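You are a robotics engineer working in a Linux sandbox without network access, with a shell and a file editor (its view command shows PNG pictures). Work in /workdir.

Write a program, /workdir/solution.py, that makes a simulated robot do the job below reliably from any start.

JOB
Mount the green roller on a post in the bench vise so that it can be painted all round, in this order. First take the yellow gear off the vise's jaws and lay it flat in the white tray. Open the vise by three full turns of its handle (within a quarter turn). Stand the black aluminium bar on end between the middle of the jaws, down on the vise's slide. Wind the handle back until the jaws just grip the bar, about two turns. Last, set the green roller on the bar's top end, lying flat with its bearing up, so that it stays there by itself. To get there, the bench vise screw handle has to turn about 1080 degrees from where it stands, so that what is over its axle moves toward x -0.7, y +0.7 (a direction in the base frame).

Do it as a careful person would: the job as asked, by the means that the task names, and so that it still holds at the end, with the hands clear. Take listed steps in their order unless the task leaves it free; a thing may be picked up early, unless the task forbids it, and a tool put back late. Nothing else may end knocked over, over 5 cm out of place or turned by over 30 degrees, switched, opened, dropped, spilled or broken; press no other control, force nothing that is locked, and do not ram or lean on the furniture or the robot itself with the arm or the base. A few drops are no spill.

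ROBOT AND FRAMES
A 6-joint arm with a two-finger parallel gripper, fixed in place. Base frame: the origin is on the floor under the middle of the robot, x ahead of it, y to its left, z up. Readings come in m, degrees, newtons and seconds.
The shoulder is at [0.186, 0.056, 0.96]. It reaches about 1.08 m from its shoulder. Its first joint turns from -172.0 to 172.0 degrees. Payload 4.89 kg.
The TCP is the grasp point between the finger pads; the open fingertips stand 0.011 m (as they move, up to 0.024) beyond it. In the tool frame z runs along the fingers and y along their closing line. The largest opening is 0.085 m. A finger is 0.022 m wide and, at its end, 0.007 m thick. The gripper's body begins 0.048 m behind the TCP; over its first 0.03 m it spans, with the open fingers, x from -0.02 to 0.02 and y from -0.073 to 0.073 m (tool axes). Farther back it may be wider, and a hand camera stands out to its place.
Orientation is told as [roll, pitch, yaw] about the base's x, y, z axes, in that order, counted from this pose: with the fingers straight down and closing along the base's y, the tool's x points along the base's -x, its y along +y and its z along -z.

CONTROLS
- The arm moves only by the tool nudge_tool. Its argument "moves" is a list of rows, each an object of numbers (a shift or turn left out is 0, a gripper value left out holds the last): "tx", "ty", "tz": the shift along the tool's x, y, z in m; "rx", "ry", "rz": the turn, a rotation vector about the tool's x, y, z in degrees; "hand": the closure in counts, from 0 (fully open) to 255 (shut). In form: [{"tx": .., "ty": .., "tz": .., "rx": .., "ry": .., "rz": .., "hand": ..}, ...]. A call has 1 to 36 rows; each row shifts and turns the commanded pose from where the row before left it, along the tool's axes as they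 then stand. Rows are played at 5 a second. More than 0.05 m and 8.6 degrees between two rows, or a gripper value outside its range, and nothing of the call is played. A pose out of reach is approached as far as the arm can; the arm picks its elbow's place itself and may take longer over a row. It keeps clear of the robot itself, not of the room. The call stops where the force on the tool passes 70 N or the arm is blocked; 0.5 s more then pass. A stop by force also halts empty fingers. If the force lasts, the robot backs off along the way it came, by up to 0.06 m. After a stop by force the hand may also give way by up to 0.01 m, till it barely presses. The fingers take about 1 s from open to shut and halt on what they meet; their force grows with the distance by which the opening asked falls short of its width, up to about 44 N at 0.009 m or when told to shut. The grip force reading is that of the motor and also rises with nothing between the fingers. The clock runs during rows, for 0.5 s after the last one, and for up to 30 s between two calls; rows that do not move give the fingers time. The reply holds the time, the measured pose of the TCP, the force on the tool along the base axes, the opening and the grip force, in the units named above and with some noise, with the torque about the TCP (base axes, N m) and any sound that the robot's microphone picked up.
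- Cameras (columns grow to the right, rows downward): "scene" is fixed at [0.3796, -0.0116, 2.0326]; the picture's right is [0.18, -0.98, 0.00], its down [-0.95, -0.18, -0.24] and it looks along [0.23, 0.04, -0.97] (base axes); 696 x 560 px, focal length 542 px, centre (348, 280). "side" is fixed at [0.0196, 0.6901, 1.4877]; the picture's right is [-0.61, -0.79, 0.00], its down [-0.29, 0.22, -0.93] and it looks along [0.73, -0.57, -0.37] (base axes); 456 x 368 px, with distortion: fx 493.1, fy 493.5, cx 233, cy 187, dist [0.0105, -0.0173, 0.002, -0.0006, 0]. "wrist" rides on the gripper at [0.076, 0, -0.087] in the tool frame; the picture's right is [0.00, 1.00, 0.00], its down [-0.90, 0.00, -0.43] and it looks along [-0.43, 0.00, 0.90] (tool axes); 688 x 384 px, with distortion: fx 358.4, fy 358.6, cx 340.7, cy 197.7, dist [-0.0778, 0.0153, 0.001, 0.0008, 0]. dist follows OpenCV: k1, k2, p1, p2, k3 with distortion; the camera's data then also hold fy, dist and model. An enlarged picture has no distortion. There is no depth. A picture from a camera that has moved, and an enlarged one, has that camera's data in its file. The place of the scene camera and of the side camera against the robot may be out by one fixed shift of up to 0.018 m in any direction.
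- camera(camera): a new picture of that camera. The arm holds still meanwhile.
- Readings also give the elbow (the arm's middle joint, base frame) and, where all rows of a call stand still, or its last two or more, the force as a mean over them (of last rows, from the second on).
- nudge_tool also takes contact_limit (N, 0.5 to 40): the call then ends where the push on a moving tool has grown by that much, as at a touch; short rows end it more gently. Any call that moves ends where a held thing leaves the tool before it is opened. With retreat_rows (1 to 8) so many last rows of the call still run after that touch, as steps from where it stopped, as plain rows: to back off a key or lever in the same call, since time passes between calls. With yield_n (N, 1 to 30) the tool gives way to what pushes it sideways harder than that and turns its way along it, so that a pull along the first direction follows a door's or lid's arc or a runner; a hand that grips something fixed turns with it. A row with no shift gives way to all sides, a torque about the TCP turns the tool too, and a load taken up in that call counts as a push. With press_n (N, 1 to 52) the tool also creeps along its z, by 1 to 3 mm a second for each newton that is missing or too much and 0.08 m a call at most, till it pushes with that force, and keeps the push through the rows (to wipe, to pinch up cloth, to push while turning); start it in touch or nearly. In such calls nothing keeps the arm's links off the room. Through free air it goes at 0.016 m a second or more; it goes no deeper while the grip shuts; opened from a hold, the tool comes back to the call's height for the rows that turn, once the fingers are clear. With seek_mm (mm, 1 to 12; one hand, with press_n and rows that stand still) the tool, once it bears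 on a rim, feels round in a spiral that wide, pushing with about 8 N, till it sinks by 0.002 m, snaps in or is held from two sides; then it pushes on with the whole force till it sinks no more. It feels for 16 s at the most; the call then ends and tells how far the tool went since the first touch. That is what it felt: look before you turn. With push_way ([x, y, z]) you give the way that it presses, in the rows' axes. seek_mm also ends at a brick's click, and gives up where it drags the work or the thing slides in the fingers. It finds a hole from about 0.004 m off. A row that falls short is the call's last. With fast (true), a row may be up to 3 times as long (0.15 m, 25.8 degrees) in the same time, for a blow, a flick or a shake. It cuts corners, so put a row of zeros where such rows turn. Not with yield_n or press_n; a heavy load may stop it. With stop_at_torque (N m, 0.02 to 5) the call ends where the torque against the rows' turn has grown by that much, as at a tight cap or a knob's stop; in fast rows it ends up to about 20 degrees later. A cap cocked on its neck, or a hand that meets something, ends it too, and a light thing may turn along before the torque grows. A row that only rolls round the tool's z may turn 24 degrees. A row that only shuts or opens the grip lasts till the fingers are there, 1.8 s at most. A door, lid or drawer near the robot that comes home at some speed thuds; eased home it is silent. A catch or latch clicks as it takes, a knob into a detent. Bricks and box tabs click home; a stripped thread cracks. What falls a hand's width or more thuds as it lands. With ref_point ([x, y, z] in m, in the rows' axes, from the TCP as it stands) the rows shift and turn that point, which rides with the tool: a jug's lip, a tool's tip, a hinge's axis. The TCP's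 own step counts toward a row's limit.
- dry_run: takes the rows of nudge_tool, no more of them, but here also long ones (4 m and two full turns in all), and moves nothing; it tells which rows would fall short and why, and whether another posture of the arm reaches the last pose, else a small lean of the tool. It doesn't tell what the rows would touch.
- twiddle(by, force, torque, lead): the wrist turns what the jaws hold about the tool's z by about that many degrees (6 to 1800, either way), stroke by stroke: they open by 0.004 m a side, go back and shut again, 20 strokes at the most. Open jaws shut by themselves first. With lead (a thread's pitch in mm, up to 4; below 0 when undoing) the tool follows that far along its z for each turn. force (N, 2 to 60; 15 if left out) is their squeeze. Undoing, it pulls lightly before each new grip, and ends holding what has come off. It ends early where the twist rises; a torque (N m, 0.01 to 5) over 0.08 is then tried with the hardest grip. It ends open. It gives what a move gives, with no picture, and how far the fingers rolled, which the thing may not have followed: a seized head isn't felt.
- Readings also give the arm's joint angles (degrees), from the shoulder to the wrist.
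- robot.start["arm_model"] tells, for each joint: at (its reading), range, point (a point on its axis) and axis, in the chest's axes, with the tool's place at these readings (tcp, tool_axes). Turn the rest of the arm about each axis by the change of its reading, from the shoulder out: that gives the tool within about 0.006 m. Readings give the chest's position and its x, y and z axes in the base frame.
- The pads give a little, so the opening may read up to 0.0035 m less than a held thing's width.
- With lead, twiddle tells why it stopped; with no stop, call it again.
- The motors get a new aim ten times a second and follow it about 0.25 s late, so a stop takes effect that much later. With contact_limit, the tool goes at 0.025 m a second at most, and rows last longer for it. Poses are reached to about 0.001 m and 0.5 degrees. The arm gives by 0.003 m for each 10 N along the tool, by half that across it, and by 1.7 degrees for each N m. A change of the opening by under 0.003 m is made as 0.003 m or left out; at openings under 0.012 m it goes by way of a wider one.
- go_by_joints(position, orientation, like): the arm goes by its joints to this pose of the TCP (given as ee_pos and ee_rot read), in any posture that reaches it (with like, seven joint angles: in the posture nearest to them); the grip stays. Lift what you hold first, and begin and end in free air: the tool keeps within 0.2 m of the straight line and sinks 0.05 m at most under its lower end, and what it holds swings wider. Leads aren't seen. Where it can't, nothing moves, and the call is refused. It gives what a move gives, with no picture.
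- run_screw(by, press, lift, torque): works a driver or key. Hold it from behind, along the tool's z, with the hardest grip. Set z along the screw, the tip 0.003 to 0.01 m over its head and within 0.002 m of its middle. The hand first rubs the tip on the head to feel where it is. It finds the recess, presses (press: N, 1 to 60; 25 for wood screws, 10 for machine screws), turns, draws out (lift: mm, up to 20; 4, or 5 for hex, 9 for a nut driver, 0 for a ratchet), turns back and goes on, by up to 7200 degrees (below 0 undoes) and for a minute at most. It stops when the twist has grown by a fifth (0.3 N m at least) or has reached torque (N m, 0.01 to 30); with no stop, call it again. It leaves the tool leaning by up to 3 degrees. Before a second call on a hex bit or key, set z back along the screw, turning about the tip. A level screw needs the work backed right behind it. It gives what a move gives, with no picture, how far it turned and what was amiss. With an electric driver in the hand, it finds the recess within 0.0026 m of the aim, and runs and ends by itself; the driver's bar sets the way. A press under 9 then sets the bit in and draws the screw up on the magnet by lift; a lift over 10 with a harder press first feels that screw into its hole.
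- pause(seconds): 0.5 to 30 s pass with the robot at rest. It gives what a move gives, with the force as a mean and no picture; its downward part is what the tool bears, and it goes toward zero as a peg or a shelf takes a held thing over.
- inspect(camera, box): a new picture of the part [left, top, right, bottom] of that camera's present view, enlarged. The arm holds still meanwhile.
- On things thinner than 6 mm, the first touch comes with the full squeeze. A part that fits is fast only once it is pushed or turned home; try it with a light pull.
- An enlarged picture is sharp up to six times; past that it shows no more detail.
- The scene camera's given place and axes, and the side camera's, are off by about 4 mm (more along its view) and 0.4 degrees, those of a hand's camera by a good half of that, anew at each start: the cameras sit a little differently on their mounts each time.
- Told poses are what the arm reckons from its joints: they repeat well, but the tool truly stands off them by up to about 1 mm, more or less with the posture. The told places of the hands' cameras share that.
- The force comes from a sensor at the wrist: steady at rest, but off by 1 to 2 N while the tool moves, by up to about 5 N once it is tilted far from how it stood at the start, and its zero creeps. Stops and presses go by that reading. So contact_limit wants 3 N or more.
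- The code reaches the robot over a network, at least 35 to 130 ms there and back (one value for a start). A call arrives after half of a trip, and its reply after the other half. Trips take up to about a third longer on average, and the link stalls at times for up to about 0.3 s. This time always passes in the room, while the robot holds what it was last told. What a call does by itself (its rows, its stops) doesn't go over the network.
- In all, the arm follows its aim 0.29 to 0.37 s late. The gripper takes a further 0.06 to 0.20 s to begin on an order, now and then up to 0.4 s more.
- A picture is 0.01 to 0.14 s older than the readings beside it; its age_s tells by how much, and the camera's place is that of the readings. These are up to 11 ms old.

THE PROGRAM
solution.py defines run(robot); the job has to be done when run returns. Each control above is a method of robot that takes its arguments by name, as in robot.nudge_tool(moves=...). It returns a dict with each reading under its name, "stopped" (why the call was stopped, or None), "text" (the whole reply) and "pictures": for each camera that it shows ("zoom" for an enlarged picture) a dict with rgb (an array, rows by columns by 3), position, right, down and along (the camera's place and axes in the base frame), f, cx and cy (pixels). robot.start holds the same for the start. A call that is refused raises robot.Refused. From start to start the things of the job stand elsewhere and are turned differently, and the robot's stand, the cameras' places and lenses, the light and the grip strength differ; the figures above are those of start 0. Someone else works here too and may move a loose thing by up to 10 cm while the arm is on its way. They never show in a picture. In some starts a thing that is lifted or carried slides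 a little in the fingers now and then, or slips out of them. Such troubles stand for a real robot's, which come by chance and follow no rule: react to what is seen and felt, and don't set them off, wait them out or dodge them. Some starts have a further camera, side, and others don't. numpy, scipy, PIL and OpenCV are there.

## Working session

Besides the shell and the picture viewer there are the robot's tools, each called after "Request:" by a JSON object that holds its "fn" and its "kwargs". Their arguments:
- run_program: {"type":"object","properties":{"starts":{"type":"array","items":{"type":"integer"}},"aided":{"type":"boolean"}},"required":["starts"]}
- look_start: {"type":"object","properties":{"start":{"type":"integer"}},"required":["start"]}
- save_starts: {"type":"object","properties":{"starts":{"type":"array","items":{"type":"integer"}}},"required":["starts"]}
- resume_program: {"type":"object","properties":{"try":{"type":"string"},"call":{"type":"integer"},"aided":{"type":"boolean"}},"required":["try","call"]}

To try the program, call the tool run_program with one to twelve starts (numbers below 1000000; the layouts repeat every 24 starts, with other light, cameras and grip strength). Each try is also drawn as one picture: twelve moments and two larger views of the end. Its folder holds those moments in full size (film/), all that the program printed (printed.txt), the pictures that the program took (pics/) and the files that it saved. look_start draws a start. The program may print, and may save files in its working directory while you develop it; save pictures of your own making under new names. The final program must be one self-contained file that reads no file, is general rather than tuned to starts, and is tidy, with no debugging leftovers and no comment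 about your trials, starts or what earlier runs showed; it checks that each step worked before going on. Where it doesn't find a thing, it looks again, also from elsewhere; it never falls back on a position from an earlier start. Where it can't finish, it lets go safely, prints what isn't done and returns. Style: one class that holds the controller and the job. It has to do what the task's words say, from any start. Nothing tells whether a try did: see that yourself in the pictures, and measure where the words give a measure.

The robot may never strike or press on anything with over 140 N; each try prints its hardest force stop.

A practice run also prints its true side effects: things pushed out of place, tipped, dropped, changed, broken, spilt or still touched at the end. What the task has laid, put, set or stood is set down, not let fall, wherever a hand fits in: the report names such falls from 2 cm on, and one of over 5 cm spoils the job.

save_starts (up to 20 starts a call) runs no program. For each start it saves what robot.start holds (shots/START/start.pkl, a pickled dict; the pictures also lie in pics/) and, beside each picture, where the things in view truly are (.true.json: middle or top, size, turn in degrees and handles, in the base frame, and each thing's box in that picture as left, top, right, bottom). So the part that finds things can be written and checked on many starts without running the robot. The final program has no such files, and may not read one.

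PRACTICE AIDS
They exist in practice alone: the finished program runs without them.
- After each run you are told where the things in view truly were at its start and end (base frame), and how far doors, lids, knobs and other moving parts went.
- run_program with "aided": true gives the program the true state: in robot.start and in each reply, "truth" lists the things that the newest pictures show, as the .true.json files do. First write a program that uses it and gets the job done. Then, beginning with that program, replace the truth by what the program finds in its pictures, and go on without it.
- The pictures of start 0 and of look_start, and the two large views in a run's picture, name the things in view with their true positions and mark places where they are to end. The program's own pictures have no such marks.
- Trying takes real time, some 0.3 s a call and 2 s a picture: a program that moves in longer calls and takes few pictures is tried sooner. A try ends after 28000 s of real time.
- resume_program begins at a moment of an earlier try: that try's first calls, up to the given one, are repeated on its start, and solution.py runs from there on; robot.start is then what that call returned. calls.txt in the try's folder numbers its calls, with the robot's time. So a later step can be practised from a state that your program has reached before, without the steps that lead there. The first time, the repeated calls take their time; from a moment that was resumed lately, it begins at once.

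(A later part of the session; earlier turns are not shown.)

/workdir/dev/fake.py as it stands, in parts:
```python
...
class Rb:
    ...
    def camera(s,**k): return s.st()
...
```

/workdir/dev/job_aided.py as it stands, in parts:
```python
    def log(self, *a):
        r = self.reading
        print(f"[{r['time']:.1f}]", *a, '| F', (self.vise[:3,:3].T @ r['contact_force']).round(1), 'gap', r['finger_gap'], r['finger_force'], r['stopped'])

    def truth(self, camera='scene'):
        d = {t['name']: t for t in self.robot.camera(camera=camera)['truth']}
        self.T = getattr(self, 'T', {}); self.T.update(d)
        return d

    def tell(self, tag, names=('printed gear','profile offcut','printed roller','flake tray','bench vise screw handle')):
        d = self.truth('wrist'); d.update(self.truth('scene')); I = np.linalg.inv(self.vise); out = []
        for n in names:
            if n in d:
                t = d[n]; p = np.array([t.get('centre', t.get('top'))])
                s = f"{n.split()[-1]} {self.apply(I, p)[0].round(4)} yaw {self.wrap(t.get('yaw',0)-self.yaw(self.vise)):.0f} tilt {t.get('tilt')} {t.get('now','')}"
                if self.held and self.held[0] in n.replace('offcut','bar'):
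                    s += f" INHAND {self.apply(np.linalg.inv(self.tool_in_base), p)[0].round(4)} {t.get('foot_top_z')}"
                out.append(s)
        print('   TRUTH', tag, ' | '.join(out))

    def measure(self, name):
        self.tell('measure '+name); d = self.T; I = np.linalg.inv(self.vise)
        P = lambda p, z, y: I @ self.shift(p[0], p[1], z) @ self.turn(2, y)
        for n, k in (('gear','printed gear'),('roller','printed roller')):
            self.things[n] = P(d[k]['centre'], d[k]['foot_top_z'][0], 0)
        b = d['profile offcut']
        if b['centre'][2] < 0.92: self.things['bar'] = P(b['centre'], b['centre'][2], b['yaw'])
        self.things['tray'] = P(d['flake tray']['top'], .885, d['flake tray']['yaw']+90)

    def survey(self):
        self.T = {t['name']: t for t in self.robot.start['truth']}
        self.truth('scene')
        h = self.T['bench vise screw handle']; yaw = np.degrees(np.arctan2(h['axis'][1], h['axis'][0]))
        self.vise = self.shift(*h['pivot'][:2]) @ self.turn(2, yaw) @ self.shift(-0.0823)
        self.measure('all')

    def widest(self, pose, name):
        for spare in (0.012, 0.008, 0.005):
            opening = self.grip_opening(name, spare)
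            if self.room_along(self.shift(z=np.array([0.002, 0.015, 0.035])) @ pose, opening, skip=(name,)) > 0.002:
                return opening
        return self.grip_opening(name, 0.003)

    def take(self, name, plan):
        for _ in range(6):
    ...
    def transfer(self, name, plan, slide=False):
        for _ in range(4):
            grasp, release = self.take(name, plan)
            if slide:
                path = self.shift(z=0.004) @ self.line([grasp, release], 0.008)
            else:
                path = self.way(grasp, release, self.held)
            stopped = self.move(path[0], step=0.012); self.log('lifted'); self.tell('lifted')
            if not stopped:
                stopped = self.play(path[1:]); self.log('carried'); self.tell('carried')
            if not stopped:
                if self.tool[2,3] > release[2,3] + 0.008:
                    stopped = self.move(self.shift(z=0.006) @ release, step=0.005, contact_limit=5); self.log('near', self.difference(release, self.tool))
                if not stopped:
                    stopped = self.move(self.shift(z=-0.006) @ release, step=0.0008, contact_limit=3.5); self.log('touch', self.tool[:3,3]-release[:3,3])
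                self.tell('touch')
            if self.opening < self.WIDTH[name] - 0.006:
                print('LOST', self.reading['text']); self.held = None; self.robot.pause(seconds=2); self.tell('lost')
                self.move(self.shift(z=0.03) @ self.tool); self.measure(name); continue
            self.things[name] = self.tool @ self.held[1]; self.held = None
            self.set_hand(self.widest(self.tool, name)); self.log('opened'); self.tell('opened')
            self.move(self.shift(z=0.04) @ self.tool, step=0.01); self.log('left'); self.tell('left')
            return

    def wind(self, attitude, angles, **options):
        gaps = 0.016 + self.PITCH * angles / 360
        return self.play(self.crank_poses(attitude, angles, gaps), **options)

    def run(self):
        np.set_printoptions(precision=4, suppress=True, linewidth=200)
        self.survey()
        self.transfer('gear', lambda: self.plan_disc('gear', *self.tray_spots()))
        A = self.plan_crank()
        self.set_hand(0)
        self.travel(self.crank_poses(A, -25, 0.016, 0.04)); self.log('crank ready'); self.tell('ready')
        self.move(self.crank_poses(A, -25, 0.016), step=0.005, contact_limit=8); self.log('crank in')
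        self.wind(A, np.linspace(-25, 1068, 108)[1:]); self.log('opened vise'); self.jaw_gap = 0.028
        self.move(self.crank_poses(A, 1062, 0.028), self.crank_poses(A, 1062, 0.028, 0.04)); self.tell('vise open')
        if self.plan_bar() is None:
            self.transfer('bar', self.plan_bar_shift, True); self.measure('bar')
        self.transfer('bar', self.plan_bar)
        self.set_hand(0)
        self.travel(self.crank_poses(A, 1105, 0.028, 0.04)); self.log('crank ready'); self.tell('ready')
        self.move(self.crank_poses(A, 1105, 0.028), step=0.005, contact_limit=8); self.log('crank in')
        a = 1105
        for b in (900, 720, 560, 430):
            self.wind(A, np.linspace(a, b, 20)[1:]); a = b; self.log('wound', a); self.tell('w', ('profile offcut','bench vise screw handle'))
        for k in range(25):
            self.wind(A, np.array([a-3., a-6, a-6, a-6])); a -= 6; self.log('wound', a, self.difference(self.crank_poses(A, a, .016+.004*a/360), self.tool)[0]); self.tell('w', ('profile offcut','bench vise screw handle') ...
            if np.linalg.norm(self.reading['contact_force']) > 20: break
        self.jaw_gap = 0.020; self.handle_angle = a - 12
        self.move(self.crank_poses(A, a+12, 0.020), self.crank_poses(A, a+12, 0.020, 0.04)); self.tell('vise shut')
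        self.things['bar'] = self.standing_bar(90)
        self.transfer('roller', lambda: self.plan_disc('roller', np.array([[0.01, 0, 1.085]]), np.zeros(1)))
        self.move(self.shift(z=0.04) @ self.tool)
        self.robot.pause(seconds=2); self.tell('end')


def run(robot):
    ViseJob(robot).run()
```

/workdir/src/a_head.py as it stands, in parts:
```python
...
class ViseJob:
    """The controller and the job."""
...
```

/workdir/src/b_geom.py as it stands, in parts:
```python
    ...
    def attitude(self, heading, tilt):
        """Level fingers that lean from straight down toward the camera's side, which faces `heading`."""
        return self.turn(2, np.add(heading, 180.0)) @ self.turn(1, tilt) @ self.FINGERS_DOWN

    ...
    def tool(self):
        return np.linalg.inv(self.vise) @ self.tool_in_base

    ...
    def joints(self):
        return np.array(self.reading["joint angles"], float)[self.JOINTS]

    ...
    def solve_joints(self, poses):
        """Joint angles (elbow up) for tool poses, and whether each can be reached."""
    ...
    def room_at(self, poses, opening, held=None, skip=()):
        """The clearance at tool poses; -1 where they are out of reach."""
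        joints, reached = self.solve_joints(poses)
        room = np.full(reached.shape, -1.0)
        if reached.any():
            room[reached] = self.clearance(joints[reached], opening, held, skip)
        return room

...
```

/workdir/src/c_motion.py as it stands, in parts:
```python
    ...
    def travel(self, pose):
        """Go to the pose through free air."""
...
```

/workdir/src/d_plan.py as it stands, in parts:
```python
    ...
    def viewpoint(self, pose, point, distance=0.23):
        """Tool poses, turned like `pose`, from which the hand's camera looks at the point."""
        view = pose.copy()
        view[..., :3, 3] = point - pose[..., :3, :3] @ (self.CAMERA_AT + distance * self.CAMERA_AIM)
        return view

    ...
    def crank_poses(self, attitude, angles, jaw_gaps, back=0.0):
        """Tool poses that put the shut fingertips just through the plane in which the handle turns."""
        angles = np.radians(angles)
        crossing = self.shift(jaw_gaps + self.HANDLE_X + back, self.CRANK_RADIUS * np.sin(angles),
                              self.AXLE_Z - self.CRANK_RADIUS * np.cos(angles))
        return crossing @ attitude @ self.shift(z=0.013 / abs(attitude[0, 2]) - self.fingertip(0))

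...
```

Request:
{"fn": "run_program", "kwargs": {"starts": [2], "aided": true}}

```text
start 2: the program crashed; ended at 92 s after 49 calls; force stops 0; side effects: none; picture: runs/006_start2/film.png
truly, at the start (base frame, m): printed gear middle [0.65, 0.02, 1.051], turned -90.0 degrees; flake tray top [0.648, 0.714, 0.889], turned 148.0 degrees; bench vise screw handle middle [0.645, -0.064, 0.927], turned to 360.0 degrees (shut -1080.0, open 5400.0); profile offcut middle [0.648, 0.325, 0.895], turned 77.0 degrees; bench vise jaws top [0.645, 0.017, 0.977], turned -90.0 degrees; printed roller middle [0.65, 0.51, 0.893], turned -90.0 degrees
truly, at the end (base frame, m): printed gear middle [0.648, 0.714, 0.898], turned -37.0 degrees; flake tray top [0.648, 0.714, 0.889], turned 148.0 degrees; bench vise screw handle middle [0.644, -0.076, 0.927], turned to 1439.2 degrees (shut -1080.0, open 5400.0); profile offcut middle [0.648, 0.325, 0.895], turned 77.0 degrees; printed roller middle [0.65, 0.51, 0.893], turned -90.0 degrees; second printed roller bearing middle [0.65, 0.51, 0.904], slid to 0.0 (shut 0.0, open 0.006); test cube middle [0.825, 0.265, 0.973], turned -80.0 degrees; green-trim printer bed middle [0.855, 0.265, 0.954], slid to -0.0 (shut -0.02, open 0.12); green-trim printer print head middle [0.884, 0.295, 1.103], slid to 0.0 (shut -0.08, open 0.14); green-trim printer gantry middle [0.906, 0.315, 1.1], slid to -0.0 (shut -0.09, open 0.095); green-trim printer feed tube middle [0.843, 0.393, 1.244]; green-trim printer head cable middle [0.979, 0.344, 1.102]; bench vise jaw middle [0.645, 0.032, 0.965], slid to 0.016 (shut -0.012, open 0.06); flake tray middle [0.648, 0.714, 0.905], turned 148.0 degrees; cube printer right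 levelling wheel middle [0.855, 0.685, 0.961], turned to 180.0 degrees (shut 0.0, open 270.0); green-trim printer heat button middle [0.917, 0.279, 1.296], slid to -0.0 (shut 0.0, open 0.003)
truly, parts that move: bench vise screw handle turns from -1080 (shut) to 5400 (open) degrees: 360 at the start, 360 to 1439.2 on the way, 1439.2 at the end; bench vise jaw slides from -12 (shut) to 60 (open) mm: 4 at the start, 4 to 16 on the way, 16 at the end; green-trim printer print button slides from 0 (shut) to 3 (open) mm: -0 at the start, -0 to -0 on the way, -0 at the end; green-trim printer print head slides from -80 (shut) to 140 (open) mm: 0 at the start, 0 to 0 on the way, 0 at the end; green-trim printer home button slides from 0 (shut) to 3 (open) mm: -0 at the start, -0 to -0 on the way, -0 at the end; green-trim printer unload button slides from 0 (shut) to 3 (open) mm: -0 at the start, -0 to -0 on the way, -0 at the end; green-trim printer bed slides from -20 (shut) to 120 (open) mm: -0 at the start, -0 to -0 on the way, -0 at the end; green-trim printer load button slides from 0 (shut) to 3 (open) mm: -0 at the start, -0 to -0 on the way, -0 at the end
UTH opened gear [-0.6907  0.003   0.898 ] yaw 53 tilt 0  | offcut [-0.3017  0.003   0.895 ] yaw 167 tilt 0  | roller [-0.4867  0.005   0.893 ] yaw 0 tilt 0  | tray [-0.6907  0.003   0.905 ] yaw -122 tilt 0  | handle [0.0873 0.     0.927 ] yaw 90 tilt None 360.0
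[35.8] left | F [ 0.3  2.3 -1.3] gap 0.0425 0.0 None
   TRUTH left gear [-0.6907  0.003   0.898 ] yaw 53 tilt 0  | offcut [-0.3017  0.003   0.895 ] yaw 167 tilt 0  | roller [-0.4867  0.005   0.893 ] yaw 0 tilt 0  | tray [-0.6907  0.003   0.905 ] yaw -122 tilt 0  | handle [0.0873 0.     0.927 ] yaw 90 tilt None 360.0
[50.9] crank ready | F [-1.7 -1.2  1.3] gap 0.0 24.9 None
   TRUTH ready gear [-0.6907  0.003   0.898 ] yaw 53 tilt 0  | offcut [-0.3017  0.003   0.895 ] yaw 167 tilt 0  | roller [-0.4867  0.005   0.893 ] yaw 0 tilt 0  | tray [-0.6907  0.003   0.889 ] yaw -122 tilt None  | handle [0.0873 0.     0.927 ] yaw 90 tilt None 360.0
[53.7] crank in | F [-1.2 -1.5  0.9] gap 0.0 24.2 None
[77.4] opened vise | F [-2.8 -3.4  2. ] gap 0.0 25.4 None
   TRUTH vise open gear [-0.6907  0.003   0.898 ] yaw 53 tilt 0  | offcut [-0.3017  0.003   0.895 ] yaw 167 tilt 0  | roller [-0.4867  0.005   0.893 ] yaw 0 tilt 0  | tray [-0.6907  0.003   0.889 ] yaw -122 tilt None  | handle [ 0.0993 -0.001   0.927 ] yaw 90 tilt None 1439.2
[91.8] at view | F [-0.6 -0.6  1.1] gap 0.0853 0.0 None
   TRUTH measure bar gear [-0.6907  0.003   0.898 ] yaw 53 tilt 0  | offcut [-0.3017  0.003   0.895 ] yaw 167 tilt 0  | roller [-0.4867  0.005   0.893 ] yaw 0 tilt 0  | tray [-0.6907  0.003   0.905 ] yaw -122 tilt 0  | handle [ 0.0993 -0.001   0.927 ] yaw 90 tilt None 1439.2
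Traceback (most recent call last):
  File "solution.py", line 693, in run
    ViseJob(robot).run()
    ~~~~~~~~~~~~~~~~~~^^
  File "solution.py", line 674, in run
    self.transfer('bar', self.plan_bar)
    ~~~~~~~~~~~~~^^^^^^^^^^^^^^^^^^^^^^
  File "solution.py", line 636, in transfer
    grasp, release = self.take(name, plan)
                     ~~~~~~~~~^^^^^^^^^^^^
  File "solution.py", line 616, in take
    self.measure(name)
    ~~~~~~~~~~~~^^^^^^
  File "solution.py", line 594, in measure
    self.things['tray'] = P(d['flake tray']['top'], .885, d['flake tray']['yaw']+90)
                            ~~~~~~~~~~~~~~~^^^^^^^
KeyError: 'top'
```

```bash
cd /workdir; sed -i "s/P(d\['flake tray'\]\['top'\], .885, d\['flake tray'\]\['yaw'\]+90)/P(d['flake tray'].get('top') or d['flake tray']['centre'], .885, d['flake tray']['yaw']+90)/" dev/job_aided.py; cat src/a_head.py src/b_geom.py src/c_motion.py src/d_plan.py dev/job_aided.py > solution.py; grep -v TRUTH runs/006_start2/printed.txt; grep "TRUTH \(gripped\|lifted\|carried\|touch\)" runs/006_start2/printed.txt | cut -c1-140
```

```text
[7.7] at view | F [-0.8  0.4  1.2] gap 0.0853 0.1 None
[11.6] above | F [-0.9 -0.6  0.4] gap 0.0421 0.2 None
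[14.2] down (array([-0.0005,  0.0005,  0.0002]), array([-0.3856, -0.1993, -0.1649])) | F [-1.   0.5  0.9] gap 0.0421 0.1 None
[16.0] shut (array([-0.0004,  0.0005, -0.0001]), array([-0.3854, -0.0993, -0.1644])) | F [-0.8 -0.1  2.3] gap 0.0166 33.8 None
[17.4] lifted | F [-1.1  0.3 -0.4] gap 0.0166 34.2 None
[26.8] carried | F [ 0.3  2.3 -0.4] gap 0.0166 34.2 None
[28.8] near (array([ 0.0038, -0.0001, -0.005 ]), array([-0.0425,  0.2001, -0.0816])) | F [ 0.6  1.9 -0.2] gap 0.0166 33.3 None
[31.9] touch [ 0.     -0.001   0.0004] | F [-0.1  2.   0.2] gap 0.0166 33.9 stopped in row 13: the force on the tool changed by as much as was asked; the commanded pose now lies on the row's line, as far along as the tool got
[33.8] opened | F [-0.4  1.6 -0.4] gap 0.0425 0.0 None
[35.8] left | F [ 0.3  2.3 -1.3] gap 0.0425 0.0 None
[50.9] crank ready | F [-1.7 -1.2  1.3] gap 0.0 24.9 None
[53.7] crank in | F [-1.2 -1.5  0.9] gap 0.0 24.2 None
[77.4] opened vise | F [-2.8 -3.4  2. ] gap 0.0 25.4 None
[91.8] at view | F [-0.6 -0.6  1.1] gap 0.0853 0.0 None
Traceback (most recent call last):
  File "solution.py", line 693, in run
    ViseJob(robot).run()
    ~~~~~~~~~~~~~~~~~~^^
  File "solution.py", line 674, in run
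    self.transfer('bar', self.plan_bar)
    ~~~~~~~~~~~~~^^^^^^^^^^^^^^^^^^^^^^
  File "solution.py", line 636, in transfer
    grasp, release = self.take(name, plan)
                     ~~~~~~~~~^^^^^^^^^^^^
  File "solution.py", line 616, in take
    self.measure(name)
    ~~~~~~~~~~~~^^^^^^
  File "solution.py", line 594, in measure
    self.things['tray'] = P(d['flake tray']['top'], .885, d['flake tray']['yaw']+90)
                            ~~~~~~~~~~~~~~~^^^^^^^
KeyError: 'top'
   TRUTH gripped gear [0.0043 0.004  1.051 ] yaw 0 tilt 0  INHAND [-0.0082  0.0006  0.0256] [1.042, 1.06] | offcut [-0.3017  0.003   0.895 ]
   TRUTH lifted gear [0.0043 0.005  1.063 ] yaw 0 tilt 0  INHAND [-0.0083  0.0003  0.0258] [1.054, 1.072] | offcut [-0.3017  0.003   0.895 ]
   TRUTH carried gear [-0.6907  0.004   0.928 ] yaw 53 tilt 0  INHAND [-0.0085 -0.0002  0.0258] [0.919, 0.937] | offcut [-0.3017  0.003   0.
   TRUTH touch gear [-0.6907  0.003   0.898 ] yaw 53 tilt 0  INHAND [-0.0086 -0.0003  0.026 ] [0.889, 0.907] | offcut [-0.3017  0.003   0.89
```

Request:
{"fn": "run_program", "kwargs": {"starts": [2], "aided": true}}

```text
start 2: the program ran to its end; ended at 222 s after 179 calls; force stops 0; side effects: none; picture: runs/007_start2/film.png
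truly, at the start (base frame, m): printed gear middle [0.65, 0.02, 1.051], turned -90.0 degrees; flake tray top [0.648, 0.714, 0.889], turned 148.0 degrees; bench vise screw handle middle [0.645, -0.064, 0.927], turned to 360.0 degrees (shut -1080.0, open 5400.0); profile offcut middle [0.648, 0.325, 0.895], turned 77.0 degrees; bench vise jaws top [0.645, 0.017, 0.977], turned -90.0 degrees; printed roller middle [0.65, 0.51, 0.893], turned -90.0 degrees
truly, at the end (base frame, m): printed gear middle [0.648, 0.714, 0.898], turned -38.0 degrees; flake tray top [0.648, 0.714, 0.889], turned 148.0 degrees; bench vise screw handle middle [0.622, -0.067, 0.934], turned to 687.3 degrees (shut -1080.0, open 5400.0); profile offcut middle [0.647, 0.013, 1.025], turned 0.0 degrees; bench vise jaws top [0.645, 0.017, 0.977], turned -90.0 degrees; printed roller middle [0.645, 0.013, 1.093], turned -135.0 degrees; second printed roller bearing middle [0.645, 0.013, 1.104], slid to 0.0 (shut 0.0, open 0.006); bench vise jaw middle [0.645, 0.04, 0.965], slid to 0.0076 (shut -0.012, open 0.06); green-trim printer print button middle [0.917, 0.171, 1.296], slid to -0.0 (shut 0.0, open 0.003); green-trim printer home button middle [0.917, 0.198, 1.296], slid to -0.0 (shut 0.0, open 0.003); green-trim printer unload button middle [0.917, 0.225, 1.296], slid to -0.0 (shut 0.0, open 0.003); test cube middle [0.825, 0.265, 0.973], turned -80.0 degrees; green-trim printer load button middle [0.917, 0.252, 1.296], slid to -0.0 (shut 0.0, open 0.003); green-trim printer print head middle [0.884, 0.295, 1.103], slid to 0.0 (shut -0.08, open 0.14); green-trim printer heat button middle [0.917, 0.279, 1.296], slid to -0.0 (shut 0.0, open 0.003); green-trim printer bed middle [0.855, 0.265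, 0.954], slid to -0.0 (shut -0.02, open 0.12)
truly, parts that move: bench vise screw handle turns from -1080 (shut) to 5400 (open) degrees: 360 at the start, 360 to 1439.7 on the way, 687.3 at the end; bench vise jaw slides from -12 (shut) to 60 (open) mm: 4 at the start, 4 to 16 on the way, 7.6 at the end; green-trim printer print button slides from 0 (shut) to 3 (open) mm: -0 at the start, -0 to -0 on the way, -0 at the end; green-trim printer print head slides from -80 (shut) to 140 (open) mm: 0 at the start, 0 to 0 on the way, 0 at the end; green-trim printer home button slides from 0 (shut) to 3 (open) mm: -0 at the start, -0 to -0 on the way, -0 at the end; green-trim printer unload button slides from 0 (shut) to 3 (open) mm: -0 at the start, -0 to -0 on the way, -0 at the end; green-trim printer bed slides from -20 (shut) to 120 (open) mm: -0 at the start, -0 to -0 on the way, -0 at the end; green-trim printer load button slides from 0 (shut) to 3 (open) mm: -0 at the start, -0 to -0 on the way, -0 at the end
yaw 0 tilt 0  INHAND [0.0001 0.0001 0.015 ] [0.885, 0.901] | tray [-0.6907  0.003   0.905 ] yaw -122 tilt 0  | handle [ 0.0903 -0.023   0.934 ] yaw 90 tilt None 687.3
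[203.2] lifted | F [ 0.1 -0.1 -1. ] gap 0.0497 32.9 None
   TRUTH lifted gear [-0.6907  0.003   0.898 ] yaw 52 tilt 0  | offcut [0.0103 0.002  1.025 ] yaw 179 tilt 90  | roller [-0.4867  0.005   0.904 ] yaw 0 tilt 0  INHAND [0.0002 0.0002 0.0144] [0.896, 0.912] | tray [-0.6907  0.003   0.905 ] yaw -122 tilt 0  | handle [ 0.0903 -0.023   0.934 ] yaw 90 tilt None 687.3
[209.8] carried | F [-0.2  0.2 -0.8] gap 0.0497 33.2 None
   TRUTH carried gear [-0.6907  0.003   0.898 ] yaw 52 tilt 0  | offcut [0.0103 0.002  1.025 ] yaw 179 tilt 90  | roller [ 0.0113 -0.001   1.103 ] yaw -45 tilt 0  INHAND [-0.     -0.0006  0.0144] [1.094, 1.111] | tray [-0.6907  0.003   0.889 ] yaw -122 tilt None  | handle [ 0.0903 -0.023   0.934 ] yaw 90 tilt None 687.3
[211.0] near (array([-0.0005,  0.0002, -0.006 ]), array([-0.0998,  0.2001, -0.0998])) | F [-0.  -0.1 -0.2] gap 0.0497 33.2 None
[213.7] touch [-0.0002  0.0003  0.0009] | F [-0.3 -0.7  0.6] gap 0.0497 33.1 stopped in row 10: the force on the tool changed by as much as was asked; the commanded pose now lies on the row's line, as far along as the tool got
   TRUTH touch gear [-0.6907  0.003   0.898 ] yaw 52 tilt 0  | offcut [0.0103 0.002  1.025 ] yaw 89 tilt 90  | roller [0.0103 0.     1.093 ] yaw -45 tilt 0  INHAND [ 0.0002 -0.0006  0.0151] [1.085, 1.101] | tray [-0.6907  0.003   0.889 ] yaw -122 tilt None  | handle [ 0.0903 -0.023   0.934 ] yaw 90 tilt None 687.3
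[215.7] opened | F [-0.1 -0.5  0.3] gap 0.0742 0.1 None
   TRUTH opened gear [-0.6907  0.003   0.898 ] yaw 52 tilt 0  | offcut [0.0103 0.002  1.025 ] yaw 90 tilt 90  | roller [0.0103 0.     1.093 ] yaw -45 tilt 0  | tray [-0.6907  0.003   0.889 ] yaw -122 tilt None  | handle [ 0.0903 -0.023   0.934 ] yaw 90 tilt None 687.3
[217.5] left | F [ 0.6 -0.2  0. ] gap 0.0742 0.1 None
   TRUTH left gear [-0.6907  0.003   0.898 ] yaw 52 tilt 0  | offcut [0.0103 0.002  1.025 ] yaw 90 tilt 90  | roller [0.0103 0.     1.093 ] yaw -45 tilt 0  | tray [-0.6907  0.003   0.889 ] yaw -122 tilt None  | handle [ 0.0903 -0.023   0.934 ] yaw 90 tilt None 687.3
   TRUTH end gear [-0.6907  0.003   0.898 ] yaw 52 tilt 0  | offcut [0.0103 0.002  1.025 ] yaw 90 tilt 90  | roller [0.0103 0.     1.093 ] yaw -45 tilt 0  | tray [-0.6907  0.003   0.889 ] yaw -122 tilt None  | handle [ 0.0903 -0.023   0.934 ] yaw 90 tilt None 687.3
```

```bash
cd /workdir; cat > dev/show.py <<'E'
import sys,re
# compact view of printed.txt: keep only the named thing in TRUTH lines
keep=sys.argv[2].split(',') if len(sys.argv)>2 else []
for l in open(sys.argv[1]+'/printed.txt'):
    l=l.rstrip()
    if 'TRUTH' in l:
        if not keep: continue
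        tag=re.match(r'\s*TRUTH ([a-z ]+?) (gear|offcut|roller|tray|handle) \[',l)
        parts=[p for p in l[tag.start(2):].split(' | ') if p.split()[0] in keep] if tag else []
        print('     T',tag.group(1) if tag else '',' | '.join(parts))
    else: print(l[:200].replace('the force on the tool changed by as much as was asked; the commanded pose now lies on the','FORCE'))
E
python3 dev/show.py runs/007_start2 offcut,handle | sed -n '28,125p'
```

```text
     T above offcut [-0.3017  0.003   0.895 ] yaw 167 tilt 0  | handle [0.0993 0.     0.927 ] yaw 90 tilt None 1439.7
[97.4] down (array([ 0.0006, -0.0001, -0.0004]), array([ 0.0502,  0.1002, -0.2596])) | F [-1.  -1.2  1.1] gap 0.0443 0.1 None
[99.2] shut (array([ 0.0007, -0.0001, -0.0005]), array([0.1498, 0.1007, 0.2594])) | F [-0.5 -1.2  1.2] gap 0.0202 33.5 None
     T gripped offcut [-0.3017  0.003   0.895 ] yaw 167 tilt 0  INHAND [0.0317 0.0001 0.0401] [0.885, 0.905] | handle [0.0993 0.     0.927 ] yaw 90 tilt None 1439.7
[101.0] lifted | F [-1.  -1.   0.1] gap 0.0202 34.0 None
     T lifted offcut [-0.3017  0.003   0.942 ] yaw 167 tilt 0  INHAND [ 0.0321 -0.0004  0.0398] [0.931, 0.952] | handle [0.0993 0.     0.927 ] yaw 90 tilt None 1439.7
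[107.8] carried | F [-0.8  2.7 -0.9] gap 0.0202 33.6 None
     T carried offcut [0.0143 0.002  1.117 ] yaw 139 tilt 90  INHAND [0.0319 0.0001 0.0398] [1.056, 1.177] | handle [0.0993 0.     0.927 ] yaw 90 tilt None 1439.7
[112.4] near (array([-0.0044, -0.0001, -0.0025]), array([ 0.027 ,  0.1998, -0.1007])) | F [-0.6  2.6 -1. ] gap 0.0202 34.1 None
[115.1] touch [-0.     -0.0002 -0.0004] | F [-0.3  2.6  0. ] gap 0.0202 34.2 stopped in row 10: FORCE row's line, as
     T touch offcut [0.0143 0.001  1.025 ] yaw -108 tilt 90  INHAND [ 0.0317 -0.0002  0.0402] [0.965, 1.085] | handle [0.0993 0.     0.927 ] yaw 90 tilt None 1439.7
[117.1] opened | F [-0.3  2.5 -0.4] gap 0.0439 0.0 None
     T opened offcut [0.0143 0.002  1.025 ] yaw 90 tilt 90  | handle [0.0993 0.     0.927 ] yaw 90 tilt None 1439.7
[119.1] left | F [-0.1  2.2 -1.3] gap 0.0439 0.1 None
     T left offcut [0.0143 0.002  1.025 ] yaw 90 tilt 90  | handle [0.0993 0.     0.927 ] yaw 90 tilt None 1439.7
[127.4] crank ready | F [-1.6 -1.2  0.8] gap 0.0 27.2 None
     T ready offcut [0.0143 0.002  1.025 ] yaw 90 tilt 90  | handle [0.0993 0.     0.927 ] yaw 90 tilt None 1439.7
[130.0] crank in | F [-2.2 -1.8  0.5] gap 0.0 27.5 None
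[134.6] wound 900 | F [-2.  -4.1  0.9] gap 0.0 27.1 None
     T w offcut [0.0123 0.002  1.025 ] yaw -180 tilt 90  | handle [0.0963 0.009  1.012 ] yaw 90 tilt None 1247.8
[139.4] wound 720 | F [-2.2  1.4  1.8] gap 0.0 27.3 None
     T w offcut [0.0103 0.002  1.025 ] yaw 0 tilt 90  | handle [ 0.0943 -0.008   0.927 ] yaw 90 tilt None 1069.5
[144.2] wound 560 | F [-1.4 -3.8 -0.8] gap 0.0 27.2 None
     T w offcut [0.0103 0.002  1.025 ] yaw 0 tilt 90  | handle [ 0.0933 -0.007   1.013 ] yaw 90 tilt None 909.2
[149.1] wound 430 | F [-2.1 -1.5  2.2] gap 0.0 27.4 None
     T w offcut [0.0103 0.002  1.025 ] yaw 0 tilt 90  | handle [0.0913 0.037  0.948 ] yaw 90 tilt None 779.4
[150.9] wound 424 [ 0.0006  0.0006 -0.0002] | F [-2.9 -0.2  1.4] gap 0.0 27.4 None
     T w offcut [0.0103 0.002  1.025 ] yaw 0 tilt 90  | handle [0.0913 0.035  0.944 ] yaw 90 tilt None 773.0
[152.7] wound 418 [-0.0008 -0.0005  0.0002] | F [-1.8 -2.   0.8] gap 0.0 27.4 None
     T w offcut [0.0103 0.002  1.025 ] yaw 0 tilt 90  | handle [0.0913 0.031  0.94  ] yaw 90 tilt None 765.5
[154.5] wound 412 [ 0.001   0.0003 -0.0002] | F [-2.8 -0.4  2.1] gap 0.0 27.5 None
     T w offcut [0.0103 0.002  1.025 ] yaw 0 tilt 90  | handle [0.0913 0.028  0.937 ] yaw 90 tilt None 760.3
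[156.3] wound 406 [-0.0006 -0.0001 -0.0001] | F [-1.5  0.   1.4] gap 0.0 27.4 None
     T w offcut [0.0103 0.002  1.025 ] yaw 0 tilt 90  | handle [0.0913 0.024  0.934 ] yaw 90 tilt None 753.4
[158.1] wound 400 [-0.0003  0.0005  0.0003] | F [-1.5 -1.7  0.9] gap 0.0 27.7 None
     T w offcut [0.0103 0.002  1.025 ] yaw 0 tilt 90  | handle [0.0913 0.02   0.932 ] yaw 90 tilt None 747.8
[159.9] wound 394 [ 0.0009 -0.0003  0.0002] | F [-2.8  0.4  1.5] gap 0.0 26.8 None
     T w offcut [0.0103 0.002  1.025 ] yaw 0 tilt 90  | handle [0.0913 0.016  0.93  ] yaw 90 tilt None 741.8
[161.7] wound 388 [ 0.      0.0002 -0.0001] | F [-2.6  0.4  2. ] gap 0.0 27.1 None
     T w offcut [0.0103 0.002  1.025 ] yaw 0 tilt 90  | handle [0.0913 0.012  0.928 ] yaw 90 tilt None 736.0
[163.6] wound 382 [-0.0005  0.0001 -0.0002] | F [-1.5 -0.4  0.6] gap 0.0 26.9 None
     T w offcut [0.0103 0.002  1.025 ] yaw 0 tilt 90  | handle [0.0913 0.008  0.927 ] yaw 90 tilt None 730.1
[165.4] wound 376 [ 0.0001 -0.0003 -0.    ] | F [-2.5  0.9  1.4] gap 0.0 27.2 None
     T w offcut [0.0103 0.002  1.025 ] yaw 0 tilt 90  | handle [0.0913 0.003  0.927 ] yaw 90 tilt None 724.3
[167.2] wound 370 [0.0004 0.0002 0.0001] | F [-1.2  0.7  0.5] gap 0.0 27.3 None
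     T w offcut [0.0103 0.002  1.025 ] yaw 0 tilt 90  | handle [ 0.0913 -0.001   0.927 ] yaw 90 tilt None 719.0
[169.0] wound 364 [-0.0005  0.0003  0.0002] | F [-2.3  0.9  1.2] gap 0.0 27.0 None
     T w offcut [0.0103 0.002  1.025 ] yaw 0 tilt 90  | handle [ 0.0903 -0.006   0.927 ] yaw 90 tilt None 712.6
[170.8] wound 358 [ 0.0001 -0.0004 -0.0004] | F [-2.6  1.7  1. ] gap 0.0 27.1 None
     T w offcut [0.0103 0.002  1.025 ] yaw 0 tilt 90  | handle [ 0.0903 -0.011   0.928 ] yaw 90 tilt None 705.7
[172.6] wound 352 [-0.0002  0.0006 -0.0001] | F [-1.6  2.   1.2] gap 0.0 27.2 None
     T w offcut [0.0103 0.002  1.025 ] yaw 0 tilt 90  | handle [ 0.0903 -0.015   0.929 ] yaw 90 tilt None 700.2
[174.4] wound 346 [ 0.0004 -0.0004 -0.0005] | F [-1.6  2.5  0.2] gap 0.0 26.9 None
     T w offcut [0.0103 0.002  1.025 ] yaw 1 tilt 90  | handle [ 0.0903 -0.019   0.931 ] yaw 90 tilt None 693.3
[176.2] wound 340 [-0.0001  0.0006  0.    ] | F [-0.5  2.9 -0.6] gap 0.0 27.0 None
     T w offcut [0.0103 0.002  1.025 ] yaw 3 tilt 90  | handle [ 0.0903 -0.023   0.933 ] yaw 90 tilt None 688.0
[178.1] wound 334 [-0.0006  0.0009  0.0001] | F [-2.2  4.9 -0.8] gap 0.0 27.3 None
     T w offcut [0.0103 0.002  1.025 ] yaw 11 tilt 90  | handle [ 0.0903 -0.027   0.936 ] yaw 90 tilt None 682.2
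[179.9] wound 328 [-0.0005  0.0015 -0.0001] | F [-1.3 11.4 -2.7] gap 0.0 27.4 None
     T w offcut [0.0103 0.002  1.025 ] yaw 45 tilt 90  | handle [ 0.0903 -0.03    0.939 ] yaw 90 tilt None 676.6
[181.7] wound 322 [-0.0015  0.0038 -0.0001] | F [ 0.  23.6 -9.7] gap 0.0 27.2 None
     T w offcut [0.0103 0.002  1.025 ] yaw 71 tilt 90  | handle [ 0.0903 -0.032   0.941 ] yaw 90 tilt None 672.4
     T vise shut offcut [0.0103 0.002  1.025 ] yaw 179 tilt 90  | handle [ 0.0903 -0.023   0.934 ] yaw 90 tilt None 687.3
[194.4] at view | F [-0.  -0.3  0. ] gap 0.0853 0.0 None
     T measure roller offcut [0.0103 0.002  1.025 ] yaw 179 tilt 90  | handle [ 0.0903 -0.023   0.934 ] yaw 90 tilt None 687.3
[197.8] above | F [0.2 0.3 0. ] gap 0.0745 0.2 None
     T above offcut [0.0103 0.002  1.025 ] yaw 179 tilt 90  | handle [ 0.0903 -0.023   0.934 ] yaw 90 tilt None 687.3
[200.2] down (array([-0.0001, -0.0001, -0.0007]), array([ 0.2002, -0.0997,  0.2002])) | F [ 0.5 -0.   0. ] gap 0.0745 0.0 None
[201.9] shut (array([-0.0001, -0.0001, -0.0008]), array([ 0.1999, -0.1002, -0.0998])) | F [ 0.3 -0.5  0.1] gap 0.0497 33.7 None
     T gripped offcut [0.0103 0.002  1.025 ] yaw 179 tilt 90  | handle [ 0.0903 -0.023   0.934 ] yaw 90 tilt None 687.3
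[203.2] lifted | F [ 0.1 -0.1 -1. ] gap 0.0497 32.9 None
     T lifted offcut [0.0103 0.002  1.025 ] yaw 179 tilt 90  | handle [ 0.0903 -0.023   0.934 ] yaw 90 tilt None 687.3
[209.8] carried | F [-0.2  0.2 -0.8] gap 0.0497 33.2 None
     T carried offcut [0.0103 0.002  1.025 ] yaw 179 tilt 90  | handle [ 0.0903 -0.023   0.934 ] yaw 90 tilt None 687.3
[211.0] near (array([-0.0005,  0.0002, -0.006 ]), array([-0.0998,  0.2001, -0.0998])) | F [-0.  -0.1 -0.2] gap 0.0497 33.2 None
[213.7] touch [-0.0002  0.0003  0.0009] | F [-0.3 -0.7  0.6] gap 0.0497 33.1 stopped in row 10: FORCE row's line, as
     T touch offcut [0.0103 0.002  1.025 ] yaw 89 tilt 90  | handle [ 0.0903 -0.023   0.934 ] yaw 90 tilt None 687.3
[215.7] opened | F [-0.1 -0.5  0.3] gap 0.0742 0.1 None
     T opened offcut [0.0103 0.002  1.025 ] yaw 90 tilt 90  | handle [ 0.0903 -0.023   0.934 ] yaw 90 tilt None 687.3
[217.5] left | F [ 0.6 -0.2  0. ] gap 0.0742 0.1 None
     T left offcut [0.0103 0.002  1.025 ] yaw 90 tilt 90  | handle [ 0.0903 -0.023   0.934 ] yaw 90 tilt None 687.3
     T end offcut [0.0103 0.002  1.025 ] yaw 90 tilt 90  | handle [ 0.0903 -0.023   0.934 ] yaw 90 tilt None 687.3
```

View /workdir/runs/007_start2/film.png

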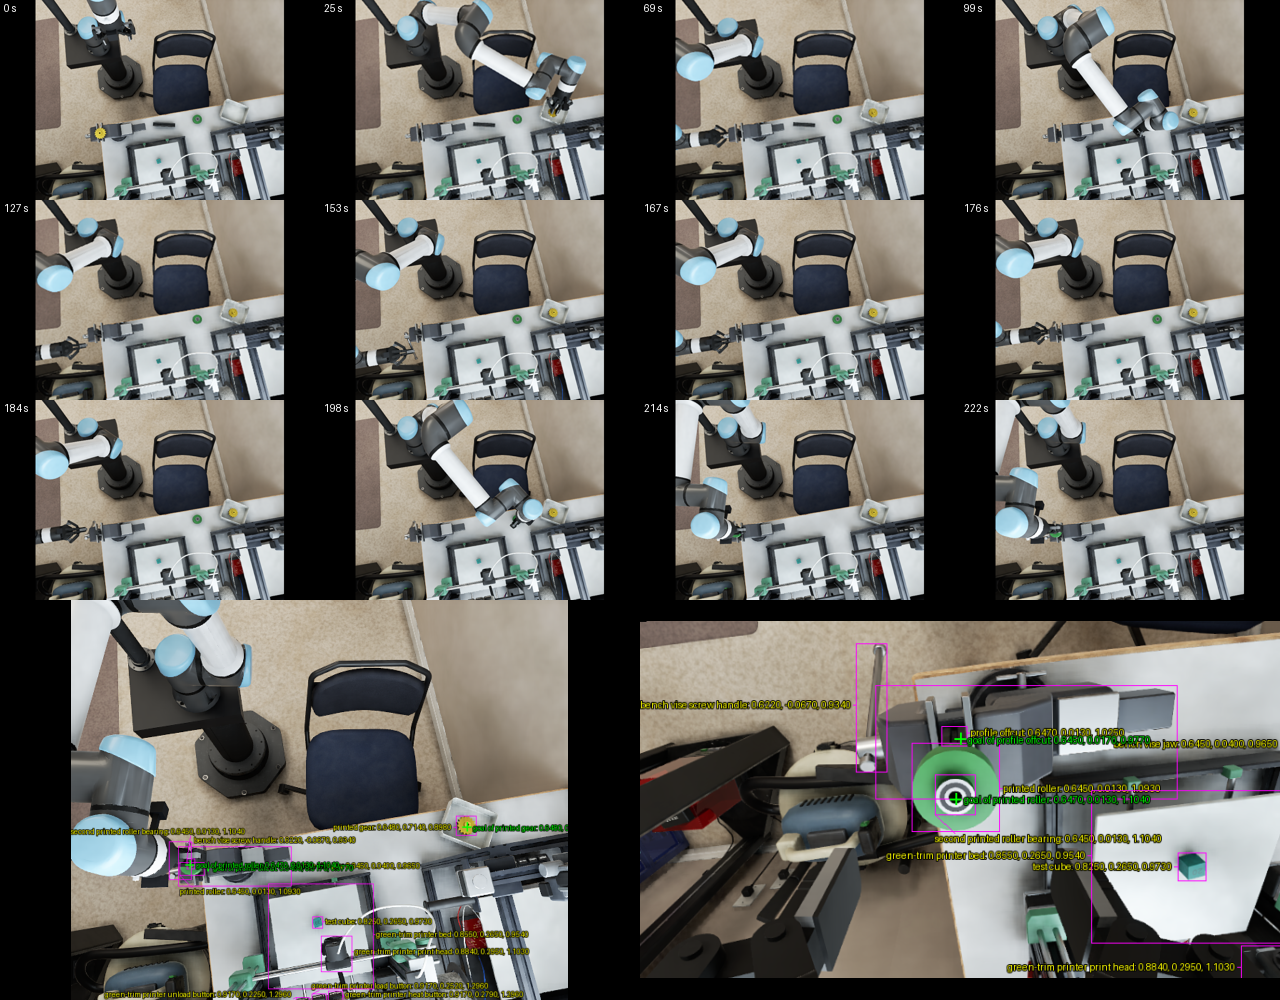

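```bash
cd /workdir && python3 - <<'E'
s=open('dev/job_aided.py').read()
s=s.replace("""        d = self.truth('wrist'); d.update(self.truth('scene')); I""","""        if pics: d = self.truth('wrist'); d.update(self.truth('scene'))
        else: d = {t['name']: t for t in self.reading.get('truth', [])}
        I""").replace("'bench vise screw handle')):\n        if pics","'bench vise screw handle'), pics=False):\n        if pics")
s=s.replace("self.tell('measure '+name);","self.tell('measure '+name, pics=True);")
s=s.replace("""        self.measure('all')
""","""        self.measure('all')
        heading, tilt = np.array(list(itertools.product(range(0, 360, 15), (0, 12, 24, 36)))).T
        views = self.viewpoint(self.attitude(heading, tilt), np.array([-0.03, 0, 1.01]), 0.27)
        cost = np.where(self.room_at(views, self.FULL_OPENING) > 0.04, tilt, np.inf)
        rolls = self.solve_joints(views)[0][:, 5]
        for roll in np.array([100, 0, -100]) * (1 if self.joints[5] > 0 else -1):
            k = np.argmin(cost + abs(rolls - roll)); self.travel(views[k]); print('survey', heading[k], tilt[k], rolls[k])
            self.robot.camera(camera='wrist')
        self.robot.camera(camera='scene')
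""")
a=s.index("        a = 1105\n"); b=s.index("        self.jaw_gap = 0.020;")
s=s[:a]+"""        self.wind(A, np.linspace(1105, 420, 70)[1:]); self.log('wound')
        self.wind(A, np.linspace(420, 280, 70)[1:], contact_limit=5); self.log('tight'); self.tell('tight')
        p = self.tool[:3, 3]; q = self.crank_poses(A, np.arange(270, 430), 0.02)[:, :3, 3]; a = 270 + np.linalg.norm(q - p, axis=1).argmin(); print('angle', a)
"""+s[b:]
s=s.replace("self.log('lifted'); self.tell('lifted')","self.log('lifted'); self.tell('lifted', pics=True)").replace("self.tell('carried')","self.tell('carried', pics=True)").replace("self.tell('left')","self.tell('left', pics=True)").replace("self.tell('lost')","self.tell('lost', pics=True)").replace("self.tell('ready')","self.tell('ready', pics=True)").replace("self.tell('vise open')","self.tell('vise open', pics=True)").replace("self.tell('vise shut')","self.tell('vise shut', pics=True)")
s=s.replace("        self.tell('measure '+name, pics=True);","        self.tell('measure '+name, pics=True);")
s+="""    
"""
s=s.replace("def run(robot):\n    ViseJob(robot).run()","""def run(robot):
    import io, contextlib, traceback
    with open('log.txt', 'w') as f, contextlib.redirect_stdout(f):
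        try: ViseJob(robot).run()
        except Exception: traceback.print_exc(file=f)
    print(''.join(l[:150].rstrip() + '\\n' for l in open('log.txt') if l.startswith(('MOVED', 'LOST', 'Trace', 'Runtime', 'Type'))))""")
open('dev/job_aided.py','w').write(s)
E
sed -i "s#/printed.txt#/log.txt#" dev/show.py; cat src/a_head.py src/b_geom.py src/c_motion.py src/d_plan.py dev/job_aided.py > solution.py; python3 -c "import solution"
```

```text
(no output)
```

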